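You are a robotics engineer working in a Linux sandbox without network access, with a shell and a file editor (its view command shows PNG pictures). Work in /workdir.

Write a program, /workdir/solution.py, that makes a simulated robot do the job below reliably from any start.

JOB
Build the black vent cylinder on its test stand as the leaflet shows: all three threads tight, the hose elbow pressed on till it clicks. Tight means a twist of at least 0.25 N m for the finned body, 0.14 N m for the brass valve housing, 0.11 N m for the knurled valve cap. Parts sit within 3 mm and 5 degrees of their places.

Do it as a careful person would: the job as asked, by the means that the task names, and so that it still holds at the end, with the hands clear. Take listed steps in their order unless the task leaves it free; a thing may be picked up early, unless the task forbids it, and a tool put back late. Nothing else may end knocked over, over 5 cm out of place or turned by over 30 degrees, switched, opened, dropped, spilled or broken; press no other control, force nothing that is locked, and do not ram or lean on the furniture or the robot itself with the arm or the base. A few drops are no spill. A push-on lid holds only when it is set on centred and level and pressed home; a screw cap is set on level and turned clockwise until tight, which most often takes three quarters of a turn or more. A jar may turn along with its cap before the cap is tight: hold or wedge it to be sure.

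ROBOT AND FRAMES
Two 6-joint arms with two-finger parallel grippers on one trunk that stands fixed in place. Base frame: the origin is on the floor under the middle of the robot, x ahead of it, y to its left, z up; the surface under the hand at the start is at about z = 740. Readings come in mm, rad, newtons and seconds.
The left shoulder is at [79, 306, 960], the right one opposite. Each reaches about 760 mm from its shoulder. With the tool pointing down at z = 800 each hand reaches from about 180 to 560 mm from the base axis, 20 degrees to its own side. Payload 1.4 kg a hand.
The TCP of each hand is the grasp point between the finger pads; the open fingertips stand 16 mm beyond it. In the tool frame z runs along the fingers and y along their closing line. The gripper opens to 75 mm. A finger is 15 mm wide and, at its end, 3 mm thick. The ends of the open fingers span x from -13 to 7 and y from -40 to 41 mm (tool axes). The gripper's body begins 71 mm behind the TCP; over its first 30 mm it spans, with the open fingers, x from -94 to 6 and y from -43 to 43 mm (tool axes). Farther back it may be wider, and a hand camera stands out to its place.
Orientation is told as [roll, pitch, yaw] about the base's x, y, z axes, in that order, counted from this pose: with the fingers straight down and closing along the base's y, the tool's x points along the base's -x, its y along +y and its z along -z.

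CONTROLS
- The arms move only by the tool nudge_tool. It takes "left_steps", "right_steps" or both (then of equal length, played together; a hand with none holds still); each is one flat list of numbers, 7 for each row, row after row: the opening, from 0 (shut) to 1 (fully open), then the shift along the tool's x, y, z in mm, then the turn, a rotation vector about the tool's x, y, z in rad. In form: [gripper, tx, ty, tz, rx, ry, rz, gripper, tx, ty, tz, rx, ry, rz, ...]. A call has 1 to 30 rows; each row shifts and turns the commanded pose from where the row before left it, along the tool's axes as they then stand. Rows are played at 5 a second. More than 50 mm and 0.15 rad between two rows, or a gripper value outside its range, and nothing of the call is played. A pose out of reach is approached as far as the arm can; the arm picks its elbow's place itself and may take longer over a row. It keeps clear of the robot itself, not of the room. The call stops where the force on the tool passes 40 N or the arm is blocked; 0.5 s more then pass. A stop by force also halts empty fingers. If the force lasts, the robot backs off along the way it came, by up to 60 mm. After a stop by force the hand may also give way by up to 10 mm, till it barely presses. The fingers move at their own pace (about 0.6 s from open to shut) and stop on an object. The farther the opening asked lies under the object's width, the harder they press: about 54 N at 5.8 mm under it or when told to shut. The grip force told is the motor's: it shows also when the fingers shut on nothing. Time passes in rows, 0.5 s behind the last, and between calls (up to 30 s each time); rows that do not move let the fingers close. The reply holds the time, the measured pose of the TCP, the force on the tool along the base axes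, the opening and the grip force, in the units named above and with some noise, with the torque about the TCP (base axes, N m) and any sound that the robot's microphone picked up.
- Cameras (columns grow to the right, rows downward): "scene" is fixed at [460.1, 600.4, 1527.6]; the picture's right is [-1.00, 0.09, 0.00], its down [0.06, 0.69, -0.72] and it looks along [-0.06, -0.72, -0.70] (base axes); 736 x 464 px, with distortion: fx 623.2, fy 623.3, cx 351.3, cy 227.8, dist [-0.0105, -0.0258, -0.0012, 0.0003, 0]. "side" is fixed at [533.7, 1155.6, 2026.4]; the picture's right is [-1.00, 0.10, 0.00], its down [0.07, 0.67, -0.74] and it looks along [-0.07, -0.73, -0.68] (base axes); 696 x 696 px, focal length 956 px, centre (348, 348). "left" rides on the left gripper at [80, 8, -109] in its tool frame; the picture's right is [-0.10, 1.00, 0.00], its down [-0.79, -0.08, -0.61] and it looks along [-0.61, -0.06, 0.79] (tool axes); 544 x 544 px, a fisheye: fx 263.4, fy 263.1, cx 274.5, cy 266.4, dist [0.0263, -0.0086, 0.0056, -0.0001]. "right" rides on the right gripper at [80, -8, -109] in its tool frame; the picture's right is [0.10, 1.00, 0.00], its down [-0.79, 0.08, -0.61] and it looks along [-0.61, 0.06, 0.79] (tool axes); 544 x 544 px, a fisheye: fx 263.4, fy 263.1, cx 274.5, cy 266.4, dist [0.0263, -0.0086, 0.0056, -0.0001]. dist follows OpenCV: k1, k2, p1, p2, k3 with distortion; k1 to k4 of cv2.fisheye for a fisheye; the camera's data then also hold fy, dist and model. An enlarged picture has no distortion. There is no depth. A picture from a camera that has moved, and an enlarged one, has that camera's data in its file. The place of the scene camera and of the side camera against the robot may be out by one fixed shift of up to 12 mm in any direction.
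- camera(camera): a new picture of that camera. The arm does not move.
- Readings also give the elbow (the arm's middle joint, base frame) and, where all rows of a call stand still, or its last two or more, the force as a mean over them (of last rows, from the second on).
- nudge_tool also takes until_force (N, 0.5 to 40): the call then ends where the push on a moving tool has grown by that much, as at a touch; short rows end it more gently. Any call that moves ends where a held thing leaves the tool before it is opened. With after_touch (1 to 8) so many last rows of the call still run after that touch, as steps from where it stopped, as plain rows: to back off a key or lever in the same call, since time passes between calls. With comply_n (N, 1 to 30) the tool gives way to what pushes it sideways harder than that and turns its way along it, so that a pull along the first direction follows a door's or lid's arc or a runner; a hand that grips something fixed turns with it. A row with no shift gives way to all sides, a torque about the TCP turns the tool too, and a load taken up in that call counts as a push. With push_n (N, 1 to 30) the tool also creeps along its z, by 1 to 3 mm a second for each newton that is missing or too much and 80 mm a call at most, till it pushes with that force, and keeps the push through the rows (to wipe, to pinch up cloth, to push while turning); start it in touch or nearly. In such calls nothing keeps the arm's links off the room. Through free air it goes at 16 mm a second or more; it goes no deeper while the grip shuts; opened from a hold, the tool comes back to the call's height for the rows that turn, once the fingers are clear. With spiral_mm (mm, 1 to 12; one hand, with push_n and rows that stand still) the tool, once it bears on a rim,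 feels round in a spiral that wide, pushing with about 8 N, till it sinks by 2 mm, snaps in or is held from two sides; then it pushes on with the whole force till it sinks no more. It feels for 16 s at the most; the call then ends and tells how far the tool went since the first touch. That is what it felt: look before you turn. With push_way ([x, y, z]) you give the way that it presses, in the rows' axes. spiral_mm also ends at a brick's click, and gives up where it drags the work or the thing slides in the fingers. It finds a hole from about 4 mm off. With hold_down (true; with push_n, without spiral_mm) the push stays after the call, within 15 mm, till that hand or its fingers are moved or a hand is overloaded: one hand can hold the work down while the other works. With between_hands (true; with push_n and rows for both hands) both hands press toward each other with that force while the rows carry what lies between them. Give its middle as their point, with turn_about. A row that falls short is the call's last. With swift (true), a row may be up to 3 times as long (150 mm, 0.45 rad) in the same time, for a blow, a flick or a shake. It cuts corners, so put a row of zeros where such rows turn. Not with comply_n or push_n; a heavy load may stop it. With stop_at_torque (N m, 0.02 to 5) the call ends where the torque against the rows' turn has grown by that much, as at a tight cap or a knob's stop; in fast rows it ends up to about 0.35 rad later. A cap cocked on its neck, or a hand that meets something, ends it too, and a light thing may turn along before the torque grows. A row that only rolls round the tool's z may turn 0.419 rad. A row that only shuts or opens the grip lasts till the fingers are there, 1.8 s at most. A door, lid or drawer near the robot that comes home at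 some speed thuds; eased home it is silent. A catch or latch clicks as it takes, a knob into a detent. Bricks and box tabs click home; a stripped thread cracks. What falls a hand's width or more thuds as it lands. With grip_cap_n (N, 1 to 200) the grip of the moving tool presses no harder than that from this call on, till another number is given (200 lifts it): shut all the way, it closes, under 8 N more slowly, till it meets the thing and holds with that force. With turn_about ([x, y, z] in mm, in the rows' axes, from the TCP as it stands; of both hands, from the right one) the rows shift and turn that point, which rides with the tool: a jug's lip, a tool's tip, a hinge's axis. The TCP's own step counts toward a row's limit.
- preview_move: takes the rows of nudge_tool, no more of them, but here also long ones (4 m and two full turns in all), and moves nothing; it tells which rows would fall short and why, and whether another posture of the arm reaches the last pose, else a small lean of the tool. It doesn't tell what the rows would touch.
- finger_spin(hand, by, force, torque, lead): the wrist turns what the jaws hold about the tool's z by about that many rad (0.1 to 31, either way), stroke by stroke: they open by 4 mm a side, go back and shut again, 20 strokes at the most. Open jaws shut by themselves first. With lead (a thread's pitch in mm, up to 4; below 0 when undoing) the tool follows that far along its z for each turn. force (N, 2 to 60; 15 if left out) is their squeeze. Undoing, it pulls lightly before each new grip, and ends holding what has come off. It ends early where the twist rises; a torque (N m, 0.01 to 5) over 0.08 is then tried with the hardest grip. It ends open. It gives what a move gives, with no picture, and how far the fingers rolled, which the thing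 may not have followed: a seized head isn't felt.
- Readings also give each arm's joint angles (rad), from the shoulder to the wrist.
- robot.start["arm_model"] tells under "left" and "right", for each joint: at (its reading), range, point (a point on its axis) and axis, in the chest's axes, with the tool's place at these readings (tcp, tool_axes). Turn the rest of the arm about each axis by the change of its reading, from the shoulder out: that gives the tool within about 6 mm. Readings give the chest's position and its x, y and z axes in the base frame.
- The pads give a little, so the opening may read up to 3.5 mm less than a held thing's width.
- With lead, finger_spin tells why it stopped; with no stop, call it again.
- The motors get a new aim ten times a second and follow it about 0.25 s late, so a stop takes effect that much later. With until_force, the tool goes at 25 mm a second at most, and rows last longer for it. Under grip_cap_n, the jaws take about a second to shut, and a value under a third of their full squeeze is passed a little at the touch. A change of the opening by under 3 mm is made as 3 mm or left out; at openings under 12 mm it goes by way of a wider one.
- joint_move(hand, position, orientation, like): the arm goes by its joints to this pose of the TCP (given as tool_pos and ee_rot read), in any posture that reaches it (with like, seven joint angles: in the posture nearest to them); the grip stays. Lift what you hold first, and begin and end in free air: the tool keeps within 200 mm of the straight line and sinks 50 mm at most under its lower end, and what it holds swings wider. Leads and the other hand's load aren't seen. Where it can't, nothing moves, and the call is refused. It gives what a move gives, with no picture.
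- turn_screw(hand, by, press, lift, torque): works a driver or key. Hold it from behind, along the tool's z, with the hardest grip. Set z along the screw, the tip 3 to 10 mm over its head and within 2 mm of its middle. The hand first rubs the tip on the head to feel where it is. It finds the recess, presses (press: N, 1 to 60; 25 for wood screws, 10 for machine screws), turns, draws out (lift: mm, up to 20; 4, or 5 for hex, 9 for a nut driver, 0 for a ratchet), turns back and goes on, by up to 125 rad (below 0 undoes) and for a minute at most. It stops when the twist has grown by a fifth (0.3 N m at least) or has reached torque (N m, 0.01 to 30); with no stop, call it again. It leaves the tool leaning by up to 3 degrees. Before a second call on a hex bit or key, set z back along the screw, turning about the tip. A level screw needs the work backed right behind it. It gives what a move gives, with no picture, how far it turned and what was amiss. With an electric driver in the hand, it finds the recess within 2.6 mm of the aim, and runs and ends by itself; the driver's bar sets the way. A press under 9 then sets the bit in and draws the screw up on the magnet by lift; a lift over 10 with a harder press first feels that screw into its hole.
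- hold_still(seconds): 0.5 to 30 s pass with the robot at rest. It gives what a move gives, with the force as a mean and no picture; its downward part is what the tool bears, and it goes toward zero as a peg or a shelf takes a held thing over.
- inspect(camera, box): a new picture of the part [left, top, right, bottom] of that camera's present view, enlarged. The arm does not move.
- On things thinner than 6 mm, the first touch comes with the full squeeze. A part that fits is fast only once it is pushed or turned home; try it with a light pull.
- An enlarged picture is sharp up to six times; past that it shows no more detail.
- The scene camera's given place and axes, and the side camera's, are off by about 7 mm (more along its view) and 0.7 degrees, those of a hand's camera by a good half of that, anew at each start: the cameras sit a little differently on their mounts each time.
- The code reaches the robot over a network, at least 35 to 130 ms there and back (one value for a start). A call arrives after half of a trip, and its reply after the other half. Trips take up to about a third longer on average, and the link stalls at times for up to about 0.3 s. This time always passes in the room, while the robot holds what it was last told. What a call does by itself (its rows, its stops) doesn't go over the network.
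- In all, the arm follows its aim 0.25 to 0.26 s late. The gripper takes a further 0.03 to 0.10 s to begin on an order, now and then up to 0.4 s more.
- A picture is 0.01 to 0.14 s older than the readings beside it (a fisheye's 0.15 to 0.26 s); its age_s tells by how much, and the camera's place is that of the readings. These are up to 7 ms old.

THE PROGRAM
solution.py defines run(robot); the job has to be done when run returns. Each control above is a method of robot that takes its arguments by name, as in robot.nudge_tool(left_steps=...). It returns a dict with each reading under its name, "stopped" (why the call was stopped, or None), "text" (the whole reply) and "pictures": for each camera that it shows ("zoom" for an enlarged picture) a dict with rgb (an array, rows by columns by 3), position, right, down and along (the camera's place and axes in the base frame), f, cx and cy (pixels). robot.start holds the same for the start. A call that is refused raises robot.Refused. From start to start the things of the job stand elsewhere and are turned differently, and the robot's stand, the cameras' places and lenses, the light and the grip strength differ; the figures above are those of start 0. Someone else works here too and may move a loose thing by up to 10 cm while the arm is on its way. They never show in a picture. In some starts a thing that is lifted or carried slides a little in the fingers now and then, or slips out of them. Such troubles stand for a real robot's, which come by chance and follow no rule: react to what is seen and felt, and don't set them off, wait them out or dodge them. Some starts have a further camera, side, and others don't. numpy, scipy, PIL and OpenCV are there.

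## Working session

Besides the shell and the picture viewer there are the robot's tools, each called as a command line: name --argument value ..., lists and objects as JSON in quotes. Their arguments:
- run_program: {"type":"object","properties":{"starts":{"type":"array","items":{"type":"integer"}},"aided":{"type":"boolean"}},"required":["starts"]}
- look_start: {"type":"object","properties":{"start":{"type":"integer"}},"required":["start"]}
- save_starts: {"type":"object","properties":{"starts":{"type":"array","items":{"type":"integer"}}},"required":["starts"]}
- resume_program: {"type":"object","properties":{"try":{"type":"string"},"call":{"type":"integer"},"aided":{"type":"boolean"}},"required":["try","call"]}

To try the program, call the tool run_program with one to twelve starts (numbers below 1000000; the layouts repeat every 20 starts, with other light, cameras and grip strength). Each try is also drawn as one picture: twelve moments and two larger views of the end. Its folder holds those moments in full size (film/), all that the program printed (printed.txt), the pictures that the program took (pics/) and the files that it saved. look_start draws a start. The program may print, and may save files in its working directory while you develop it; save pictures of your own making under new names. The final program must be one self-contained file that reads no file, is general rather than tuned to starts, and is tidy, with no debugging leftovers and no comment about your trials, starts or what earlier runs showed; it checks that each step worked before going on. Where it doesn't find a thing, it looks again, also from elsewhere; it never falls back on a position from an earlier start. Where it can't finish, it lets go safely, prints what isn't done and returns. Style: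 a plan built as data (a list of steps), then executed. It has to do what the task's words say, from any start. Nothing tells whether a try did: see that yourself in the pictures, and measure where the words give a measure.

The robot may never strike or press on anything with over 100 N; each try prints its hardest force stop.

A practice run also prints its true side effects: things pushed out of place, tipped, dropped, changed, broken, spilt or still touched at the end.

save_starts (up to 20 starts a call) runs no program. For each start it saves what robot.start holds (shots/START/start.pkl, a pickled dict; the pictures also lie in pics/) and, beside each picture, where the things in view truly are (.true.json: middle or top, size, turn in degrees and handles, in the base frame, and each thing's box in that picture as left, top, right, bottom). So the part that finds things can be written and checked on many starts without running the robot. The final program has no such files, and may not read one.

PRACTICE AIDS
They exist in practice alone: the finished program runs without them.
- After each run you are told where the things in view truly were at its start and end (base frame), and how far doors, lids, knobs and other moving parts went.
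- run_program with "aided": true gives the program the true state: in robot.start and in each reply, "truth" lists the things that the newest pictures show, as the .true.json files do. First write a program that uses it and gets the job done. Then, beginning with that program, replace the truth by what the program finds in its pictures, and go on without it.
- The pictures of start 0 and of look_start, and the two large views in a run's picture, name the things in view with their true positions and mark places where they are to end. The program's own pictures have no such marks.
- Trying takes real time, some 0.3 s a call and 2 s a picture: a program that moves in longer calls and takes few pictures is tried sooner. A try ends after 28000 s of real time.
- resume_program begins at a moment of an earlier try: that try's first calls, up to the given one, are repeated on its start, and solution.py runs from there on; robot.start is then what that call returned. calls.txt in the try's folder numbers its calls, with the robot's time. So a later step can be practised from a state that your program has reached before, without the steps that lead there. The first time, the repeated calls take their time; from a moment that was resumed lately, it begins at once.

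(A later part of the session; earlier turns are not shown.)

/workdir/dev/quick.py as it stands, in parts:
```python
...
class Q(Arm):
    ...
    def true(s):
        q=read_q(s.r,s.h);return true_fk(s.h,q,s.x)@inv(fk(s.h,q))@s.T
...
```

```bash
cd /workdir; ls; ls dev runs tmp; wc -l dev/*.py; cat solution.py
```

```text
dev
pics
runs
shots
solution.py
start0
tmp
dev:
__pycache__
dims.py
kin.py
last.sh
leaf.py
mont.py
offcal.py
quick.py
rect.py
shapes.py
t1.py
t2.py
t3.py
t4.py
t5.py
t6.py
t7.py
vis.py

runs:
002_start0
003_start0
004_start0
004_start7
004_start9
005_start7
006_start7
007_start7
008_start7
009_start7
010_start7
011_start20
011_start21
011_start22
011_start23
011_start24
011_start25
011_start26
011_start27
011_start28
011_start29

tmp:
a.png
b.png
c.png
fits.pkl
hand.pkl
leaf.png
offcal.pkl
   41 dev/dims.py
   60 dev/kin.py
   12 dev/leaf.py
   13 dev/mont.py
   22 dev/offcal.py
   24 dev/quick.py
   20 dev/rect.py
   52 dev/shapes.py
   23 dev/t1.py
   27 dev/t2.py
   29 dev/t3.py
   45 dev/t4.py
   15 dev/t5.py
    9 dev/t6.py
   20 dev/t7.py
  151 dev/vis.py
  563 total
import sys;sys.path.insert(0,'/workdir/dev')
from quick import *
def run(robot):
    out={'start':robot.start,'tiles':{}}
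    for h in SIDE:
        A=Arm(robot,h);A.jm(pose(tool_rot(SIDE[h]*.5,.6),base(h)+[230*np.cos(.5),230*np.sin(.5)*SIDE[h],110]))
    out['r']={k:v for k,v in A.r.items() if k!='pictures'};tr={t['name']+str(t['centre']):t for t in robot.start['truth']}
    for cam in ('scene','side'):
        if cam not in robot.start['pictures']: continue
        r=robot.camera(camera=cam);c=r['pictures'][cam];tr.update({t['name']+str(t['centre']):t for t in r['truth']});v=View(c);out[cam]=c;out['tiles'][cam]=[]
        G=np.array([(x,y,755) for x in range(220,760,30) for y in range(-600,640,30)],float);C=apply(inv(v.T),G);px=v.project(C);todo=v.inside(px,0)&(C[:,2]>0)
        while todo.any():
            i=np.flatnonzero(todo);i=i[np.argmin(px[i,0]+px[i,1])];k=np.clip(2*C[i,2]/v.f[0],1,6);sz=v.size/k;m=80/k
            best=None
            for a in np.linspace(0,1,5):
                for b in np.linspace(0,1,5):
                    lo=px[i]-m-(sz-2*m)*[a,b];n=todo&np.all((px>=lo+m-1e-3)&(px<=lo+sz-m+1e-3),1)
                    if best is None or n.sum()>best[0].sum(): best=(n,lo)
            todo&=~best[0];lo=np.clip(best[1],0,v.size-sz-.01)
            out['tiles'][cam].append(robot.inspect(camera=cam,box=[*map(float,lo),*map(float,lo+sz)])['pictures']['zoom'])
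        print(cam,len(out['tiles'][cam]),end=' ')
    out['truth']=list(tr.values())
    pickle.dump(out,open('tiles.pkl','wb'))
```

```bash
cd /workdir; cat dev/kin.py dev/vis.py
```

```text
import numpy as np
from scipy.spatial.transform import Rotation as Rot
UP = np.array([0., 0., 1.])
def rot(v): return Rot.from_rotvec(v).as_matrix()
def rotvec(R): return Rot.from_matrix(R).as_rotvec()
def pose(R=np.eye(3), p=(0, 0, 0)):
    T = np.eye(4); T[:3, :3] = R; T[:3, 3] = p; return T
def inv(T): return pose(T[:3, :3].T, -T[:3, :3].T @ T[:3, 3])
DOWN = np.diag([-1., 1., -1.])
def tool_rot(yaw, lean=0.): return rot([0, 0, yaw]) @ rot([0, -lean, 0]) @ DOWN
def read_pose(r, h): return pose(Rot.from_euler('xyz', r[h + '_ee_rot']).as_matrix() @ DOWN, r[h + '_tool_pos'])
SIDE={'left':1,'right':-1}
LINKS=np.array([[20,0,0],[0,0,264],[-60,0,245],[0,0,74],[0,0,0],[44,0,166.3]])
AXES=np.array([[0,0,1],[0,1,0],[0,1,0],[0,1,0],[1,0,0],[0,0,1]],float)
LIM=np.array([[-2.5,2.5],[-1.536,2.059],[0.24,3.054],[-1.536,1.536],[-1.536,1.536],[-2.059,2.059]])
def base(h): return np.array([60.,300*SIDE[h],960])
def read_q(r,h):
    j=r[h+'_joint angles'];s=-SIDE[h]
    return np.array([s*j[0],j[1],j[3],j[4],s*(j[5]-np.pi/2),s*j[6]])
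def fk(h,q,full=False):
    R=np.eye(3);p=base(h);P=[];A=[]
    for Rj,a,l in zip(rot(AXES*np.asarray(q)[:,None]),AXES,LINKS):
        P.append(p);A.append(R@a);R=R@Rj;p=p+R@l
    return (pose(R,p),np.array(P),np.array(A)) if full else pose(R,p)
def ik(h,T):
    R=T[:3,:3];w=T[:3,3]-R@LINKS[5]-base(h)
    a=np.arctan2(w[1],w[0]);L=rot([0,0,-a])@R
    pitch=np.arctan2(L[0,2],L[2,2])%(2*np.pi);b=-np.arcsin(L[1,2]);r=np.arctan2(L[1,0],L[1,1])
    x=np.hypot(w[0],w[1])-20-74*np.sin(pitch);z=w[2]-74*np.cos(pitch)
    l1,l2=264,np.hypot(245,60)
    c=(x*x+z*z-l1*l1-l2*l2)/(2*l1*l2)
    if abs(c)>1: return None
    e=np.arccos(c);s=np.arctan2(x,z)-np.arctan2(l2*np.sin(e),l1+l2*c);e+=np.arctan2(60,245)
    q=np.array([a,s,e,pitch-s-e,b,r])
    return q if np.all(q>=LIM[:,0]) and np.all(q<=LIM[:,1]) else None
def radial(h,p): return np.arctan2(p[1]-base(h)[1],p[0]-60)
class Arm:
    def __init__(s,robot,h):
        s.robot=robot;s.h=h;s.r=robot.start;s.cmd=read_pose(s.r,h);s.g=s.r[h+'_width']/75
    @property
    def T(s): return read_pose(s.r,s.h)
    def show(s,tag):
        r=s.r;h=s.h
        print(tag,'t=%.1f'%r['clock'],r['stopped'],r[h+'_tool_pos'],r[h+'_ee_rot'],'F',r.get(h+'_mean force',r[h+'_ft_force']),r[h+'_moment'],r[h+'_width'],r[h+'_grip_force'],[l for l in r['text'].split('\n') if not l.startswith(('left_','right_','chest','clock','right joints','left joints'))])
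    def play(s,Ts,**kw):
        rows=[]
        for T in Ts:
            d=inv(s.cmd)@T;rows+=[float(s.g),*map(float,d[:3,3]),*map(float,rotvec(d[:3,:3]))];s.cmd=T
        for i in range(0,len(rows),210):
            s.r=s.robot.nudge_tool(**{s.h+'_steps':rows[i:i+210]},**kw)
        return s.r
    def line(s,T,step=25,still=0,**kw):
        v=rotvec(T[:3,:3]@s.cmd[:3,:3].T);d=T[:3,3]-s.cmd[:3,3]
        n=int(max(np.linalg.norm(d)/step,np.linalg.norm(v)/.12))+1
        return s.play([pose(rot(v*k/n)@s.cmd[:3,:3],s.cmd[:3,3]+d*k/n) for k in range(1,n+1)]+[T]*still,**kw)
    def jm(s,T):
        s.r=s.robot.joint_move(hand=s.h,position=list(map(float,T[:3,3])),orientation=list(map(float,Rot.from_matrix(T[:3,:3]@DOWN).as_euler('xyz'))));s.cmd=T
        return s.r
    def grip(s,w,n=3,**kw):
        s.g=w/75;return s.play([s.cmd]*n,**kw)
import cv2, numpy as np
from kin import *
def unit(v): return v / np.linalg.norm(v, axis=-1, keepdims=True)
def apply(T, P): return np.asarray(P, float) @ T[:3, :3].T + T[:3, 3]

class View:
    def __init__(s, pic):
        s.rgb = np.asarray(pic['rgb']); s.size = np.array(s.rgb.shape[1::-1])
        s.f = np.array([pic['f'], pic.get('fy', pic['f'])]); s.c = np.array([pic['cx'], pic['cy']]) - .5
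        s.model = pic.get('model'); s.dist = pic.get('dist')
        u, _, vt = np.linalg.svd(np.array([pic['right'], pic['down'], pic['along']]).T)
        s.told = pose(u @ vt, pic['position']); s.T = s.told; s.levels = {}
    def project(s, P):
        k = s.dist
        if s.model == 'fisheye':
            r = np.hypot(P[..., 0], P[..., 1]) + 1e-9; a = np.arctan2(r, P[..., 2]); b = a * a
            xy = P[..., :2] * (a * (1 + b * (k[0] + b * (k[1] + b * (k[2] + b * k[3])))) / r)[..., None]
        else:
            xy = P[..., :2] / np.maximum(P[..., 2:], 1e-3)
            if k is not None:
                x, y = xy[..., 0], xy[..., 1]; b = np.minimum(x * x + y * y, 1.2); g = 1 + b * (k[0] + b * (k[1] + b * k[4]))
                xy = np.stack([x * g + 2 * k[2] * x * y + k[3] * (b + 2 * x * x), y * g + 2 * k[3] * x * y + k[2] * (b + 2 * y * y)], -1)
        return xy * s.f + s.c
    def inside(s, px, m=3):
        ok = np.all((px > m) & (px < s.size - 1 - m), -1)
        if s.model == 'fisheye': ok &= np.linalg.norm(px - s.c, axis=-1) < 1.1 * s.f[0] - m
        return ok
    def smooth(s, sigma):
        if sigma not in s.levels:
            s.levels[sigma] = cv2.GaussianBlur(16 * np.sqrt(s.rgb.astype(np.float32) + 10), (0, 0), sigma)
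        return s.levels[sigma]

def sample(img, px):
    p = px.astype(np.float32); sh = p.shape[:-1]
    p = p.reshape(sh[0], -1, 2)
    return cv2.remap(img, p[..., 0], p[..., 1], cv2.INTER_LINEAR, borderMode=cv2.BORDER_REPLICATE).reshape(*sh, -1)

class Shape:
    def __init__(s, step):
        s.step = step; s.P = np.zeros((0, 3)); s.D = np.zeros((0, 3)); s.cones = []; s.solids = []
    def edge(s, P, D): s.P = np.vstack([s.P, P]); s.D = np.vstack([s.D, D]); return s
    def ring(s, r, z, at=(0, 0), T=np.eye(4)):
        n = max(int(6.283 * r / s.step + .37), 8); a = np.arange(n) * 2 * np.pi / n
        return s.edge(apply(T, np.c_[at[0] + r * np.cos(a), at[1] + r * np.sin(a), np.full(n, z)]), np.c_[-np.sin(a), np.cos(a), 0 * a] @ T[:3, :3].T)
    def line(s, a, b):
        a = np.array(a, float); d = np.array(b) - a; n = max(int(np.linalg.norm(d) / s.step + .37), 1)
        return s.edge(a + (np.arange(n)[:, None] + .5) / n * d, np.tile(unit(d), (n, 1)))
    def lathe(s, prof, rings=None, T=np.eye(4), sides=True):
        for i, (r, z) in enumerate(prof):
            if rings is None or i in rings: s.ring(r, z, T=T)
        a = np.arange(20) * np.pi / 10
        planes = [[0, 0, -1, -prof[0][1]], [0, 0, 1, prof[-1][1]]]
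        for (r0, z0), (r1, z1) in zip(prof, prof[1:]):
            nr, nz = unit(np.array([z1 - z0, r0 - r1], float))
            planes += np.c_[nr * np.cos(a), nr * np.sin(a), nz + 0 * a, nr * r0 * .987 + nz * z0 + 0 * a].tolist()
            n = int(np.hypot(z1 - z0, r1 - r0) / s.step * 1.5 + .37)
            if sides and n: u = (np.arange(n) + .5) / n; s.cones.append((T, r0 + u * (r1 - r0), z0 + u * (z1 - z0), nr, nz))
        planes = np.array(planes, float); n = planes[:, :3] @ T[:3, :3].T
        s.solids.append(np.c_[n, planes[:, 3] + n @ T[:3, 3]]); return s
    def prism(s, poly, z0, z1, edges='tbs'):
        poly = np.array(poly, float); planes = [[0, 0, -1, -z0], [0, 0, 1, z1]]
        for a, b in zip(poly, np.roll(poly, -1, 0)):
            if 'b' in edges: s.line([*a, z0], [*b, z0])
            if 't' in edges: s.line([*a, z1], [*b, z1])
            if 's' in edges: s.line([*a, z0], [*a, z1])
            n = unit(np.array([b[1] - a[1], a[0] - b[0]])); planes.append([*n, 0, n @ a])
        s.solids.append(np.array(planes, float)); return s
    def hides(s, eye, P, grow=-.1):
        hid = np.zeros(len(P), bool); d = eye - P
        for pl in s.solids:
            gap = pl[:, 3] + grow - P @ pl[:, :3].T; rate = d @ pl[:, :3].T + 1e-9; t = gap / rate
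            hid |= np.where(rate < 0, t, 0).max(1) < np.where(rate > 0, t, 1).min(1).clip(max=1)
        return hid
    def outline(s, eye):
        P, D = [s.P], [s.D]
        for T, r, z, nr, nz in s.cones:
            e = apply(inv(T), eye); c = (nr * r[0] + nz * (z[0] - e[2])) / (nr * np.hypot(e[0], e[1]) + 1e-9)
            if abs(c) < .98:
                for a in np.arctan2(e[1], e[0]) + np.arccos(c) * np.array([1, -1]):
                    P.append(apply(T, np.c_[r * np.cos(a), r * np.sin(a), z])); D.append(np.tile(T[:3, :3] @ [-nz * np.cos(a), -nz * np.sin(a), nr], (len(r), 1)))
        return np.vstack(P), np.vstack(D)
    def contour(s, eye):
        P, D = s.outline(eye); ok = ~s.hides(eye, P); return P[ok], D[ok]

def trace(view, shape, M, blockers=()):
    """visible model points, pixels, normals; M = object in camera; blockers = (shape, pose in camera, grow)"""
    P, D = shape.contour(inv(M)[:3, 3]); C = apply(M, P); px = view.project(C); ok = view.inside(px)
    for b, B, grow in blockers:
        Bi = inv(B); ok &= ~b.hides(Bi[:3, 3], apply(Bi, C), grow)
    t = unit(view.project(apply(M, P + .05 * D)) - px + 1e-12)
    return P[ok], px[ok], np.c_[-t[ok, 1], t[ok, 0]]

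def seek_edges(view, px, n, reach):
    sigma = .7 if reach < 5 else 1.4 if reach < 10 else 2.5
    h = max(sigma * .7, .5); k = int(reach / h) + 2; off = np.arange(-k, k + 1) * h
    t = np.c_[n[:, 1], -n[:, 0]]; img = view.smooth(sigma)
    g = px[:, None, :] + off[None, :, None] * n[:, None, :]
    a, b, c = (sample(img, g + w * sigma * 1.5 * t[:, None, :]) for w in (-1, 0, 1))
    v = (a + b + c) / 3
    across = np.linalg.norm(v[:, 2:] - v[:, :-2], axis=2) / (2 * h) * sigma / .7
    along = np.linalg.norm((a - c)[:, 1:-1], axis=2) / (3 * .7)
    m = across[:, 1:-1]; peak = (m >= across[:, 2:]) & (m > across[:, :-2]); o = off[2:-2]
    strength = m * m / (m * m + 6 + 4 * along[:, 1:-1] ** 2)
    i = np.argmax(peak * strength * m ** .3 * np.exp(-(o / reach) ** 2 * 1.5), 1); r = np.arange(len(px))
    l, c0, u = across[r, i], across[r, i + 1], across[r, i + 2]
    return o[i] + h * np.clip(.5 * (l - u) / np.minimum(l - 2 * c0 + u, -1e-6), -.5, .5), strength[r, i] * peak[r, i]

def field(view, shrink):
    key = ('field', shrink)
    if key not in view.levels:
        img = view.smooth(.7) if shrink == 1 else cv2.GaussianBlur(cv2.resize(view.smooth(.7), None, fx=1 / shrink, fy=1 / shrink, interpolation=cv2.INTER_AREA), (0, 0), .5)
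        gx, gy = cv2.Scharr(img, -1, 1, 0) / 32, cv2.Scharr(img, -1, 0, 1) / 32
        xx, yy, xy = (gx * gx).sum(2), (gy * gy).sum(2), (gx * gy).sum(2)
        e = xx + yy; d = .6 * e + .6 * cv2.GaussianBlur(e, (0, 0), 2) + 8
        view.levels[key] = np.dstack([(xx - yy) / d, 2 * xy / d])
    return view.levels[key]

def score_map(view, px, n, reach, shrink=1):
    F = field(view, shrink); p = np.round((px + .5) / shrink - .5).astype(int); k = int(reach / shrink) + 1
    lo = p.min(0); p -= lo; w, h = p.max(0) + 1
    tpl = np.zeros((h, w, 2), np.float32); np.add.at(tpl, (p[:, 1], p[:, 0]), np.c_[n[:, 0] ** 2 - n[:, 1] ** 2, 2 * n[:, 0] * n[:, 1]])
    crop = cv2.warpAffine(F, np.float32([[1, 0, k - lo[0]], [0, 1, k - lo[1]]]), (int(w + 2 * k), int(h + 2 * k)), flags=cv2.INTER_NEAREST)
    return cv2.matchTemplate(crop, tpl, cv2.TM_CCORR) / len(p)

def refine(items, x, sigma, reaches=(8, 5, 3, 2, 2), centre=None):
    """items: (view, shape, place(x)->M, blockers(x))"""
    x = np.array(x, float); sigma = np.array(sigma, float); centre = np.zeros_like(x) if centre is None else centre
    for reach in reaches:
        J, E, W, idx = [], [], [], []
        for i, (view, shape, place, block) in enumerate(items):
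            P, px, n = trace(view, shape, place(x), block(x))
            if len(P) < 4: continue
            e, w = seek_edges(view, px, n, reach)
            J.append(np.stack([((view.project(apply(place(x + d), P)) - px) * n).sum(1) / 1e-3 for d in np.diag(sigma * 1e-3)], 1)); E.append(e); W.append(w); idx.append(np.full(len(e), i))
        if not J: return x, np.zeros(len(items)), np.zeros((len(x), len(x)))
        J, E, W, idx = np.vstack(J), np.hstack(E), np.hstack(W), np.hstack(idx); d = np.zeros(len(x))
        for _ in range(5):
            c = max(reach / 4, .5); w = W / (1 + ((E - J @ d) / c) ** 2) ** 1.5 / max(c, 1) ** 2
            H = J.T @ (J * w[:, None]); d = np.linalg.solve(H + np.eye(len(x)), J.T @ (w * E) - (x - centre) / sigma)
        x = x + d * sigma
    good = W * np.exp(-(E - J @ d) ** 2 / 2)
    return x, np.array([good[idx == i].mean() if (idx == i).any() else 0 for i in range(len(items))]), H / np.outer(sigma, sigma)
def moved(T, x, about=None):
    c = T[:3, 3] if about is None else about; R = rot(x[3:6])
    return pose(R @ T[:3, :3], R @ (T[:3, 3] - c) + c + x[:3])
def draw(view, items, x, up=1):
    im = cv2.resize(view.rgb[..., ::-1], None, fx=up, fy=up, interpolation=cv2.INTER_CUBIC)
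    for v, shape, place, block in items:
        if v is view:
            for p in trace(v, shape, place(x), block(x))[1]: cv2.circle(im, tuple(np.round(((p + .5) * up - .5) * 8).astype(int)), 7, (255, 0, 255), -1, cv2.LINE_AA, 3)
    return im
```

```bash
cd /workdir; cat dev/shapes.py dev/quick.py dev/offcal.py dev/mont.py dev/last.sh
```

```text
from vis import *
def rect(a, b): return [(-a, -b), (a, -b), (a, b), (-a, b)]
def ngon(r, n, ph=0): return [(r * np.cos(a), r * np.sin(a)) for a in ph + np.arange(n) * 2 * np.pi / n]
DIM = dict(
 stand=dict(a=59.7, b=49.7, z0=1.9, z1=17, r=19.45, rc=17., zc=56., top=60, rb=16.2),
 sleeve=dict(r=26.75, h=58, rs=12, zc=71, rc=11, top=72, rd=5),
 washer=dict(r=26.5, h=4., rh=12.55),
 rest=dict(r=28., z=4., rc=27., zc=5.),
 body=dict(r=26.75, h=13.00, rf=28.8, wf=1.8, zf=108, rt=17, top=123, rh=6.60, rc=7.27, zt=110.00, ro=28.5),
 housing=dict(rs=6, z0=9.6, rx=13.9, z1=23.6, rt=9.7, zc=37, rc=9.1, top=37.8, rb=6.10, rbc=6.90, zb=37.00),
 poppet=dict(r=5.42, h=5.2, rs=2.5, zc=25., rc=1.6, top=26.1),
 spring=dict(r=4.91, top=22.2),
 cap=dict(r=12.97, zc=22.5, rc=11.5, h=24., rn=4, zn=32.8, rnc=2.8, top=34., rd=2),
 elbow=dict(r=8, zc=21, rc=6, top=23, zb=16.66, rb=4.1),
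 board=dict(a=80, b=55, h=16, c=3, hx=-57, hy=31.1, hr=7.10),
)
from scipy.spatial import ConvexHull
def hull(s, P):
    e = np.unique(ConvexHull(P).equations.round(5), axis=0); s.solids.append(e * [1, 1, 1, -1]); return s
def hand_shape(w):
    s = Shape(1)
    for g in (1, -1):
        f = lambda x0, x1, t, z: [(x, g * (w / 2 + y), z) for x in (x0, x1) for y in (0, t)]
        hull(s, f(-8, 7, 2, 16) + f(-25, 7, 8, -12)); hull(s, f(-25, 7, 8, -12) + f(-80, 7, 38, -71))
    hull(s, [(x, y, z) for x in (-94, 6) for y in (-60, 60) for z in (-66, -100)])
    hull(s, [(x, y, z) for x in (-80, -10) for y in (-35, 35) for z in (-100, -260)])
    return s
def make(name, **d):
    globals().update({'_': 0}); D = type('D', (), {**DIM[name], **d})
    if name == 'stand': return Shape(2.5).prism(rect(D.a, D.b), D.z0, D.z1).lathe([(D.r, D.z1), (D.r, D.zc), (D.rc, D.top)]).ring(D.rb, D.top)
    if name == 'sleeve': return Shape(2).lathe([(D.r, 0), (D.r, D.h)]).lathe([(D.rs, D.h), (D.rs, D.zc), (D.rc, D.top)], rings=(0, 2)).ring(D.rd, D.top)
    if name == 'washer': return Shape(2).lathe([(D.r, 0), (D.r, D.h)]).ring(D.rh, D.h)
    if name == 'rest': return Shape(2).lathe([(D.r, 0), (D.r, D.z), (D.rc, D.zc)], rings=(0, 1))
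    if name == 'body':
        s = Shape(2).lathe([(D.r, 0), (D.r, D.h)], rings=(0,)).lathe([(D.rt, D.zt), (D.rt, D.top)], rings=(1,)).ring(D.rc, D.top).lathe([(22, D.h), (22, D.zf - 3)], rings=(), sides=False)
        for a in np.arange(12) * np.pi / 6:
            R = rot([0, 0, a])[:2, :2]; poly = np.array([(18, -D.wf), (D.rf, -D.wf), (D.rf, D.wf), (18, D.wf)]) @ R.T
            s.prism(poly, D.h, D.zf, 't')
        s.lathe([(D.ro, D.h), (D.ro, D.zf)], rings=()).solids.pop()
        return s
    if name == 'housing': return Shape(1).lathe([(D.rs, 0), (D.rs, D.z0)], rings=(0,)).prism(ngon(D.rx, 6, np.pi / 6), D.z0, D.z1).lathe([(D.rt, D.z1 + 3), (D.rt, D.zc), (D.rc, D.top)], rings=(2,)).ring(D.rbc, D.top).lathe([(D.rt-1, D.z1), (D.rt-1, D.z1+3)], rings=(),sides=False)
    if name == 'poppet': return Shape(.7).lathe([(D.r, 0), (D.r, D.h)]).lathe([(D.rs, D.h), (D.rs, D.zc), (D.rc, D.top)], rings=(0, 2))
    if name == 'spring': return Shape(.7).lathe([(D.r, 0), (D.r, D.top)])
    if name == 'cap': return Shape(1).lathe([(D.r, 0), (D.r, D.zc), (D.rc, D.h)]).lathe([(D.rn, D.h), (D.rn, D.zn), (D.rnc, D.top)]).ring(D.rd, D.top)
    if name == 'elbow': return Shape(.8).lathe([(D.r, 0), (D.r, D.zc), (D.rc, D.top)]).lathe([(D.rb, 8), (D.rb, 20), (3.1, 24)], rings=(2,), T=pose(rot([0, np.pi / 2, 0]), [0, 0, D.zb]))
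    if name == 'board':
        a, b, c = D.a, D.b, D.c
        return Shape(4).prism([(-a, -b + c), (-a + c, -b), (a - c, -b), (a, -b + c), (a, b - c), (a - c, b), (-a + c, b), (-a, b - c)], 0, D.h, 'tb').ring(D.hr, D.h, (D.hx, D.hy))
def true_pose(t):
    n = t['name'].split()[-1]; R = rot([0, 0, np.radians(t['yaw'])]); p = np.array([*t['centre'][:2], t['foot_top_z'][0]])
    if n == 'elbow': p = p - R @ [8, 0, 0]
    return pose(R, p)
from offcal import *
np.set_printoptions(precision=1,suppress=True,linewidth=190)
class Q(Arm):
    def __init__(s,robot,h,start):
        super().__init__(robot,h);s.x=pickle.load(open('/workdir/tmp/offcal.pkl','rb'))[start,h]
    @property
    def true(s):
        q=read_q(s.r,s.h);return true_fk(s.h,q,s.x)@inv(fk(s.h,q))@s.T
    def go(s,p,R,jm=False,fine=0,**kw):
        T=to_cmd(s.h,pose(R,p),s.x)
        s.jm(T) if jm else s.line(T,**kw)
        for i in range(fine):
            e=T[:3,3]-s.T[:3,3]
            if np.linalg.norm(e*[1,1,.5])<.4: break
            s.line(pose(s.cmd[:3,:3],s.cmd[:3,3]+e*.8),still=1)
    def say(s,tag):
        r=s.r;h=s.h
        print(tag,'t=%.0f'%r['clock'],r['stopped'],s.true[:3,3],'yaw %.2f'%r[h+'_ee_rot'][2],'lag',s.cmd[:3,3]-s.T[:3,3],'F',r.get(h+'_mean force',r[h+'_ft_force']),r[h+'_moment'],r[h+'_width'],r[h+'_grip_force'],[l for l in r['text'].split('\n') if not l.startswith(('left_','right_','chest','clock','right joints','left joints'))])
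def truth(robot,*names,cam='side'):
    r=robot.camera(camera=cam);T={t['name'].split()[-1]:t for t in r['truth']}
    print('   TRUTH',[(n,T[n]['centre'],T[n]['yaw'],T[n]['tilt'],T[n]['foot_top_z']) for n in names if n in T]);return T
def zoom(robot,c,cam,p,half):
    v=View(c);C=apply(inv(v.T),p);u,w=v.project(C);b=half*v.f[0]/C[2]
    return robot.inspect(camera=cam,box=[float(np.clip(a,0,m)) for a,m in zip((u-b,w-b,u+b,w+b),np.tile(v.size,2))])
import sys,pickle;sys.path.insert(0,'/workdir/dev')
from shapes import *
from scipy.optimize import least_squares
def true_fk(h,q,x): return moved(fk(h,q+x[:6]),np.r_[x[12:15]*1000,x[15:18]],base(h))
def to_cmd(h,T,x):
    B=moved(np.eye(4),np.r_[x[12:15]*1000,x[15:18]],base(h));old=LIM.copy();LIM[:]+=[-.2,.2];q=ik(h,inv(B)@T);LIM[:]=old
    return fk(h,q-x[:6])
if __name__=='__main__':
  D=pickle.load(open('tmp/hand.pkl','rb'));C={}
  for s in (0,7,9):
    for h in SIDE:
        L=[d for d in D if d[:2]==(s,h)];qs=[read_q(d[3],h) for d in L]
        def err(x):
            o=[]
            for q,d in zip(qs,L):
                T=true_fk(h,q,x)@inv(fk(h,q))@d[4]@pose(rot(x[9:12]),x[6:9]*1000)
                W=np.linalg.cholesky(np.linalg.inv(10*np.linalg.inv(d[6])+np.diag([.3,.3,.3,.001,.001,.001])**2)).T
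                o.append(W@np.r_[d[5][:3,3]-T[:3,3],rotvec(d[5][:3,:3]@T[:3,:3].T)])
            return np.r_[np.ravel(o),x/np.r_[[.03]*6,[.004]*3,[.005]*3,[.006]*3,[.01]*3]]
        r=least_squares(err,np.zeros(18),loss='soft_l1');C[s,h]=r.x;x=r.x
        print(s,h,round(r.cost),np.degrees(x[:6]).round(2),(x[6:9]*1e3).round(1),np.degrees(x[9:12]).round(2),(x[12:15]*1e3).round(1),np.degrees(x[15:]).round(2))
  pickle.dump(C,open('tmp/offcal.pkl','wb'))
import sys,cv2,numpy as np
def mont(ims,cols,out,scale=1):
    h=max(i.shape[0] for i in ims);w=max(i.shape[1] for i in ims)
    rows=(len(ims)+cols-1)//cols
    M=np.zeros((rows*h,cols*w,3),np.uint8)
    for k,i in enumerate(ims): M[(k//cols)*h:(k//cols)*h+i.shape[0],(k%cols)*w:(k%cols)*w+i.shape[1]]=i
    if scale!=1: M=cv2.resize(M,None,fx=scale,fy=scale,interpolation=cv2.INTER_AREA if scale<1 else cv2.INTER_CUBIC)
    cv2.imwrite(out,M)
if __name__=='__main__':
    ims=[]
    for f in sys.argv[4:]:
        i=cv2.imread(f); cv2.putText(i,'/'.join(f.split('/')[-3:]),(4,14),0,0.5,(0,255,255),1); ims.append(i)
    mont(ims,int(sys.argv[2]),sys.argv[1],float(sys.argv[3]))
d=$(ls -dt /workdir/runs/* | head -1); echo $d; cut -c1-${1:-260} $d/printed.txt | head -${2:-1000}; tail -1 $d/calls.txt
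```

View /workdir/start0/pics/000_side.png

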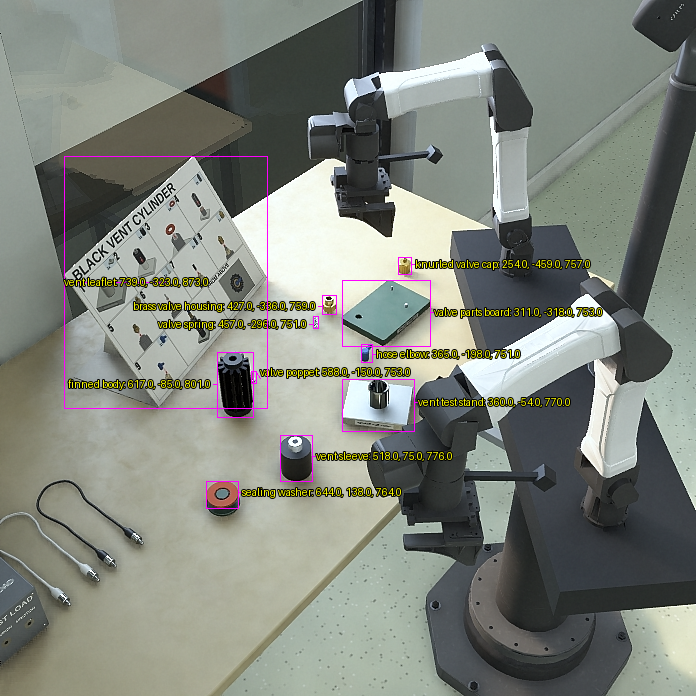

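View /workdir/tmp/leaf.png

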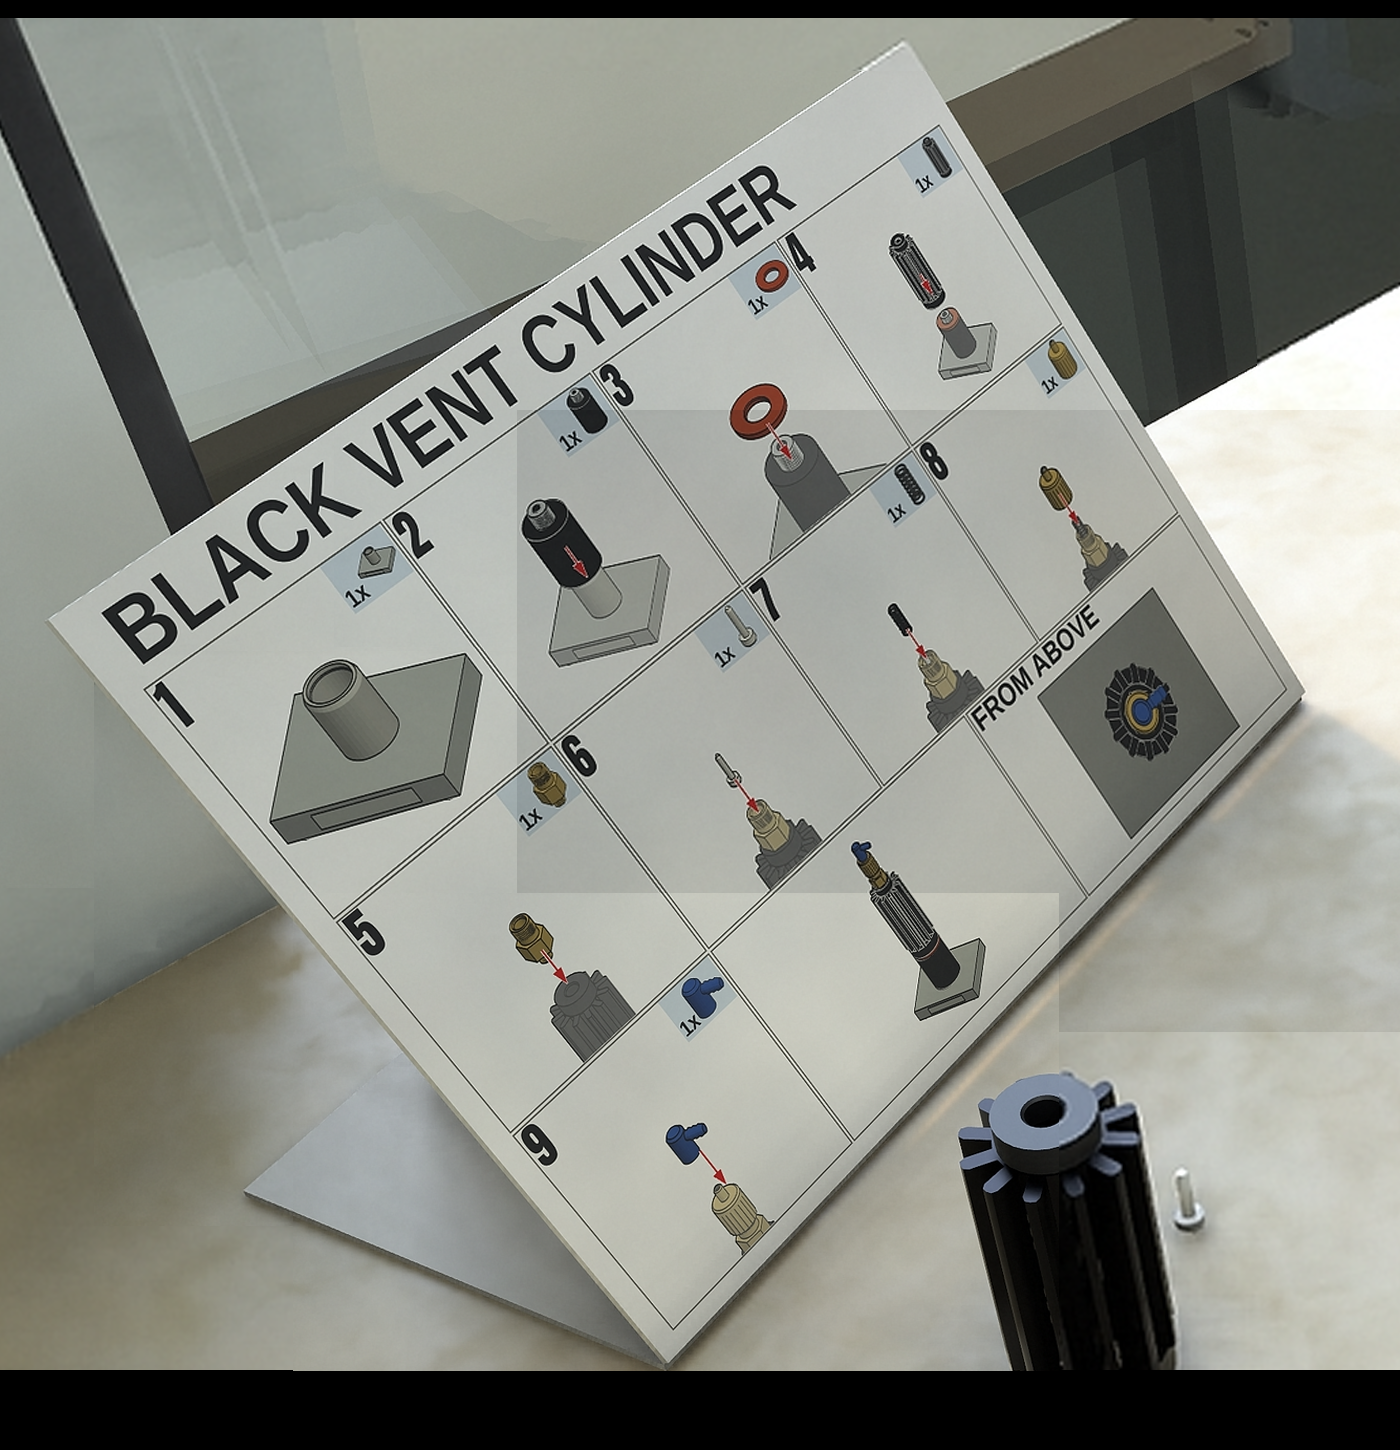

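```bash
cd /workdir; for r in 005 007 009 010; do echo == $r; ls runs/${r}_start7; tail -3 runs/${r}_start7/calls.txt | cut -c1-200; tail -8 runs/${r}_start7/printed.txt | cut -c1-260; done; ls runs/009_start7/*.py 2>/dev/null; python3 -c "
import json
for t in json.load(open('shots/7/pics/000_side.true.json')): print(t)
" | cut -c1-250
```

```text
== 005
calls.txt
film
film.png
pics
printed.txt
solution.py
56 78.8 s nudge_tool
57 78.8 s camera
58 79.0 s inspect
down 816 t=68 None [300.   56.9 813.7] yaw -0.79 lag [1.  1.1 2.3] F [-0.48, 0.46, -0.59] [0.07, 0.06, -0.06] 52.9 22.2 []
down 810 t=70 None [300.8  56.9 810. ] yaw -0.79 lag [ 0.2  1.1 -0. ] F [-0.24, 0.39, -0.32] [0.04, 0.08, -0.01] 52.9 22.6 []
down 804 t=72 None [300.9  56.7 804.6] yaw -0.79 lag [ 0.1  1.3 -0.6] F [0.68, -0.42, 1.26] [-0.01, -0.02, -0.05] 52.9 22.8 []
down 798 t=73 None [300.9  56.5 804.4] yaw -0.79 lag [ 0.1  1.5 -6.4] F [0.28, -0.17, 3.35] [0.03, -0.11, -0.03] 52.9 22.6 []
   TRUTH [('stand', [301.0, 58.0, 770.0], 174.0, 0, [740.0, 800.0]), ('sleeve', [302.0, 57.0, 796.0], -57.0, 0, [760.0, 832.0])]
turned t=76 None [300.2  57.3 804.2] yaw -1.28 lag [ 0.7  0.6 -1.3] F [0.87, -0.61, 0.78] [-0.08, -0.07, 0.05] 52.9 23.2 []
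   TRUTH [('stand', [301.0, 58.0, 770.0], 174.0, 0, [740.0, 800.0]), ('sleeve', [301.0, 58.0, 796.0], -85.0, 0, [760.0, 832.0])]
   TRUTH [('stand', [301.0, 58.0, 770.0], 174.0, 0, [740.0, 800.0]), ('sleeve', [301.0, 58.0, 796.0], -85.0, 0, [760.0, 832.0])]
== 007
calls.txt
film
film.png
pics
printed.txt
solution.py
125 154.3 s nudge_tool
126 154.4 s camera
127 154.5 s inspect
turned t=149 None [300.3  58.2 918.2] yaw -0.57 lag [ 0.7 -0.3 -4.1] F [-2.7, 2.43, 0.74] [-0.02, -0.14, 0.07] 56.4 24.7 []
   TRUTH [('body', [301.0, 58.0, 889.0], -105.0, 0, [828.0, 951.0]), ('sleeve', [301.0, 58.0, 796.0], -86.0, 0, [760.0, 832.0])]
turned t=150 None [300.7  58.  918.2] yaw -0.98 lag [ 0.3 -0.  -4.2] F [-0.53, 1.26, 0.77] [-0.18, -0.04, 0.04] 56.4 24.3 []
   TRUTH [('body', [302.0, 58.0, 889.0], -128.0, 0, [828.0, 951.0]), ('sleeve', [302.0, 58.0, 796.0], -87.0, 0, [760.0, 832.0])]
turned t=152 None [300.7  57.7 918.3] yaw -1.37 lag [ 0.3  0.3 -4.3] F [3.91, -3.76, 3.34] [-0.13, -0.1, 0.09] 56.4 24.5 []
   TRUTH [('body', [302.0, 58.0, 889.0], -151.0, 0, [827.0, 950.0]), ('sleeve', [302.0, 58.0, 796.0], -87.0, 0, [760.0, 832.0])]
turned t=154 None [300.5  57.8 918. ] yaw -1.77 lag [ 0.5  0.2 -4. ] F [2.87, -2.99, 3.1] [-0.09, -0.04, 0.09] 56.4 24.7 []
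   TRUTH [('body', [302.0, 58.0, 889.0], -174.0, 0, [827.0, 950.0]), ('sleeve', [302.0, 58.0, 796.0], -87.0, 0, [760.0, 832.0])]
== 009
calls.txt
film
film.png
pics
printed.txt
solution.py
183 310.1 s nudge_tool
184 310.2 s camera
185 310.3 s inspect
turned t=267 None [301.8  57.8 919.8] yaw -2.18 lag [-0.3  0.2  2.2] F [2.8, -4.0, 2.5] [-0.07, -0.05, 0.14] 57.7 23.4 []
   TRUTH [('body', [302.0, 58.0, 883.0], -6.0, 0, [822.0, 945.0]), ('sleeve', [302.0, 58.0, 796.0], -29.0, 0, [760.0, 832.0])]
turned t=281 None [301.4  57.  920.1] yaw -2.19 lag [0.1 1.  1.9] F [4.4, -4.3, 2.3] [-0.13, -0.08, 0.04] 56.8 23.2 []
   TRUTH [('body', [302.0, 58.0, 883.0], -165.0, 0, [822.0, 945.0]), ('sleeve', [302.0, 58.0, 796.0], 172.0, 0, [760.0, 832.0])]
turned t=295 None [300.5  57.7 919.6] yaw -2.19 lag [1.  0.3 2.3] F [-1.9, 1.2, 1.0] [-0.11, -0.1, 0.08] 56.6 22.1 []
   TRUTH [('body', [302.0, 58.0, 883.0], 37.0, 0, [822.0, 945.0]), ('sleeve', [302.0, 58.0, 796.0], 14.0, 0, [760.0, 832.0])]
turned t=309 None [301.8  58.2 919.7] yaw -2.19 lag [-0.3 -0.2  2.2] F [-1.1, 1.9, -0.6] [-0.15, -0.12, 0.06] 57.5 22.6 []
   TRUTH [('body', [302.0, 58.0, 883.0], -122.0, 0, [822.0, 945.0]), ('sleeve', [302.0, 58.0, 796.0], -145.0, 0, [760.0, 832.0])]
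== 010
calls.txt
film
film.png
grip.pkl
lash.pkl
pics
printed.txt
solution.py
83 57.6 s inspect
84 58.9 s nudge_tool
85 58.9 s inspect
none 1 -1
none 2 -1
runs/009_start7/solution.py
time_s
things
```

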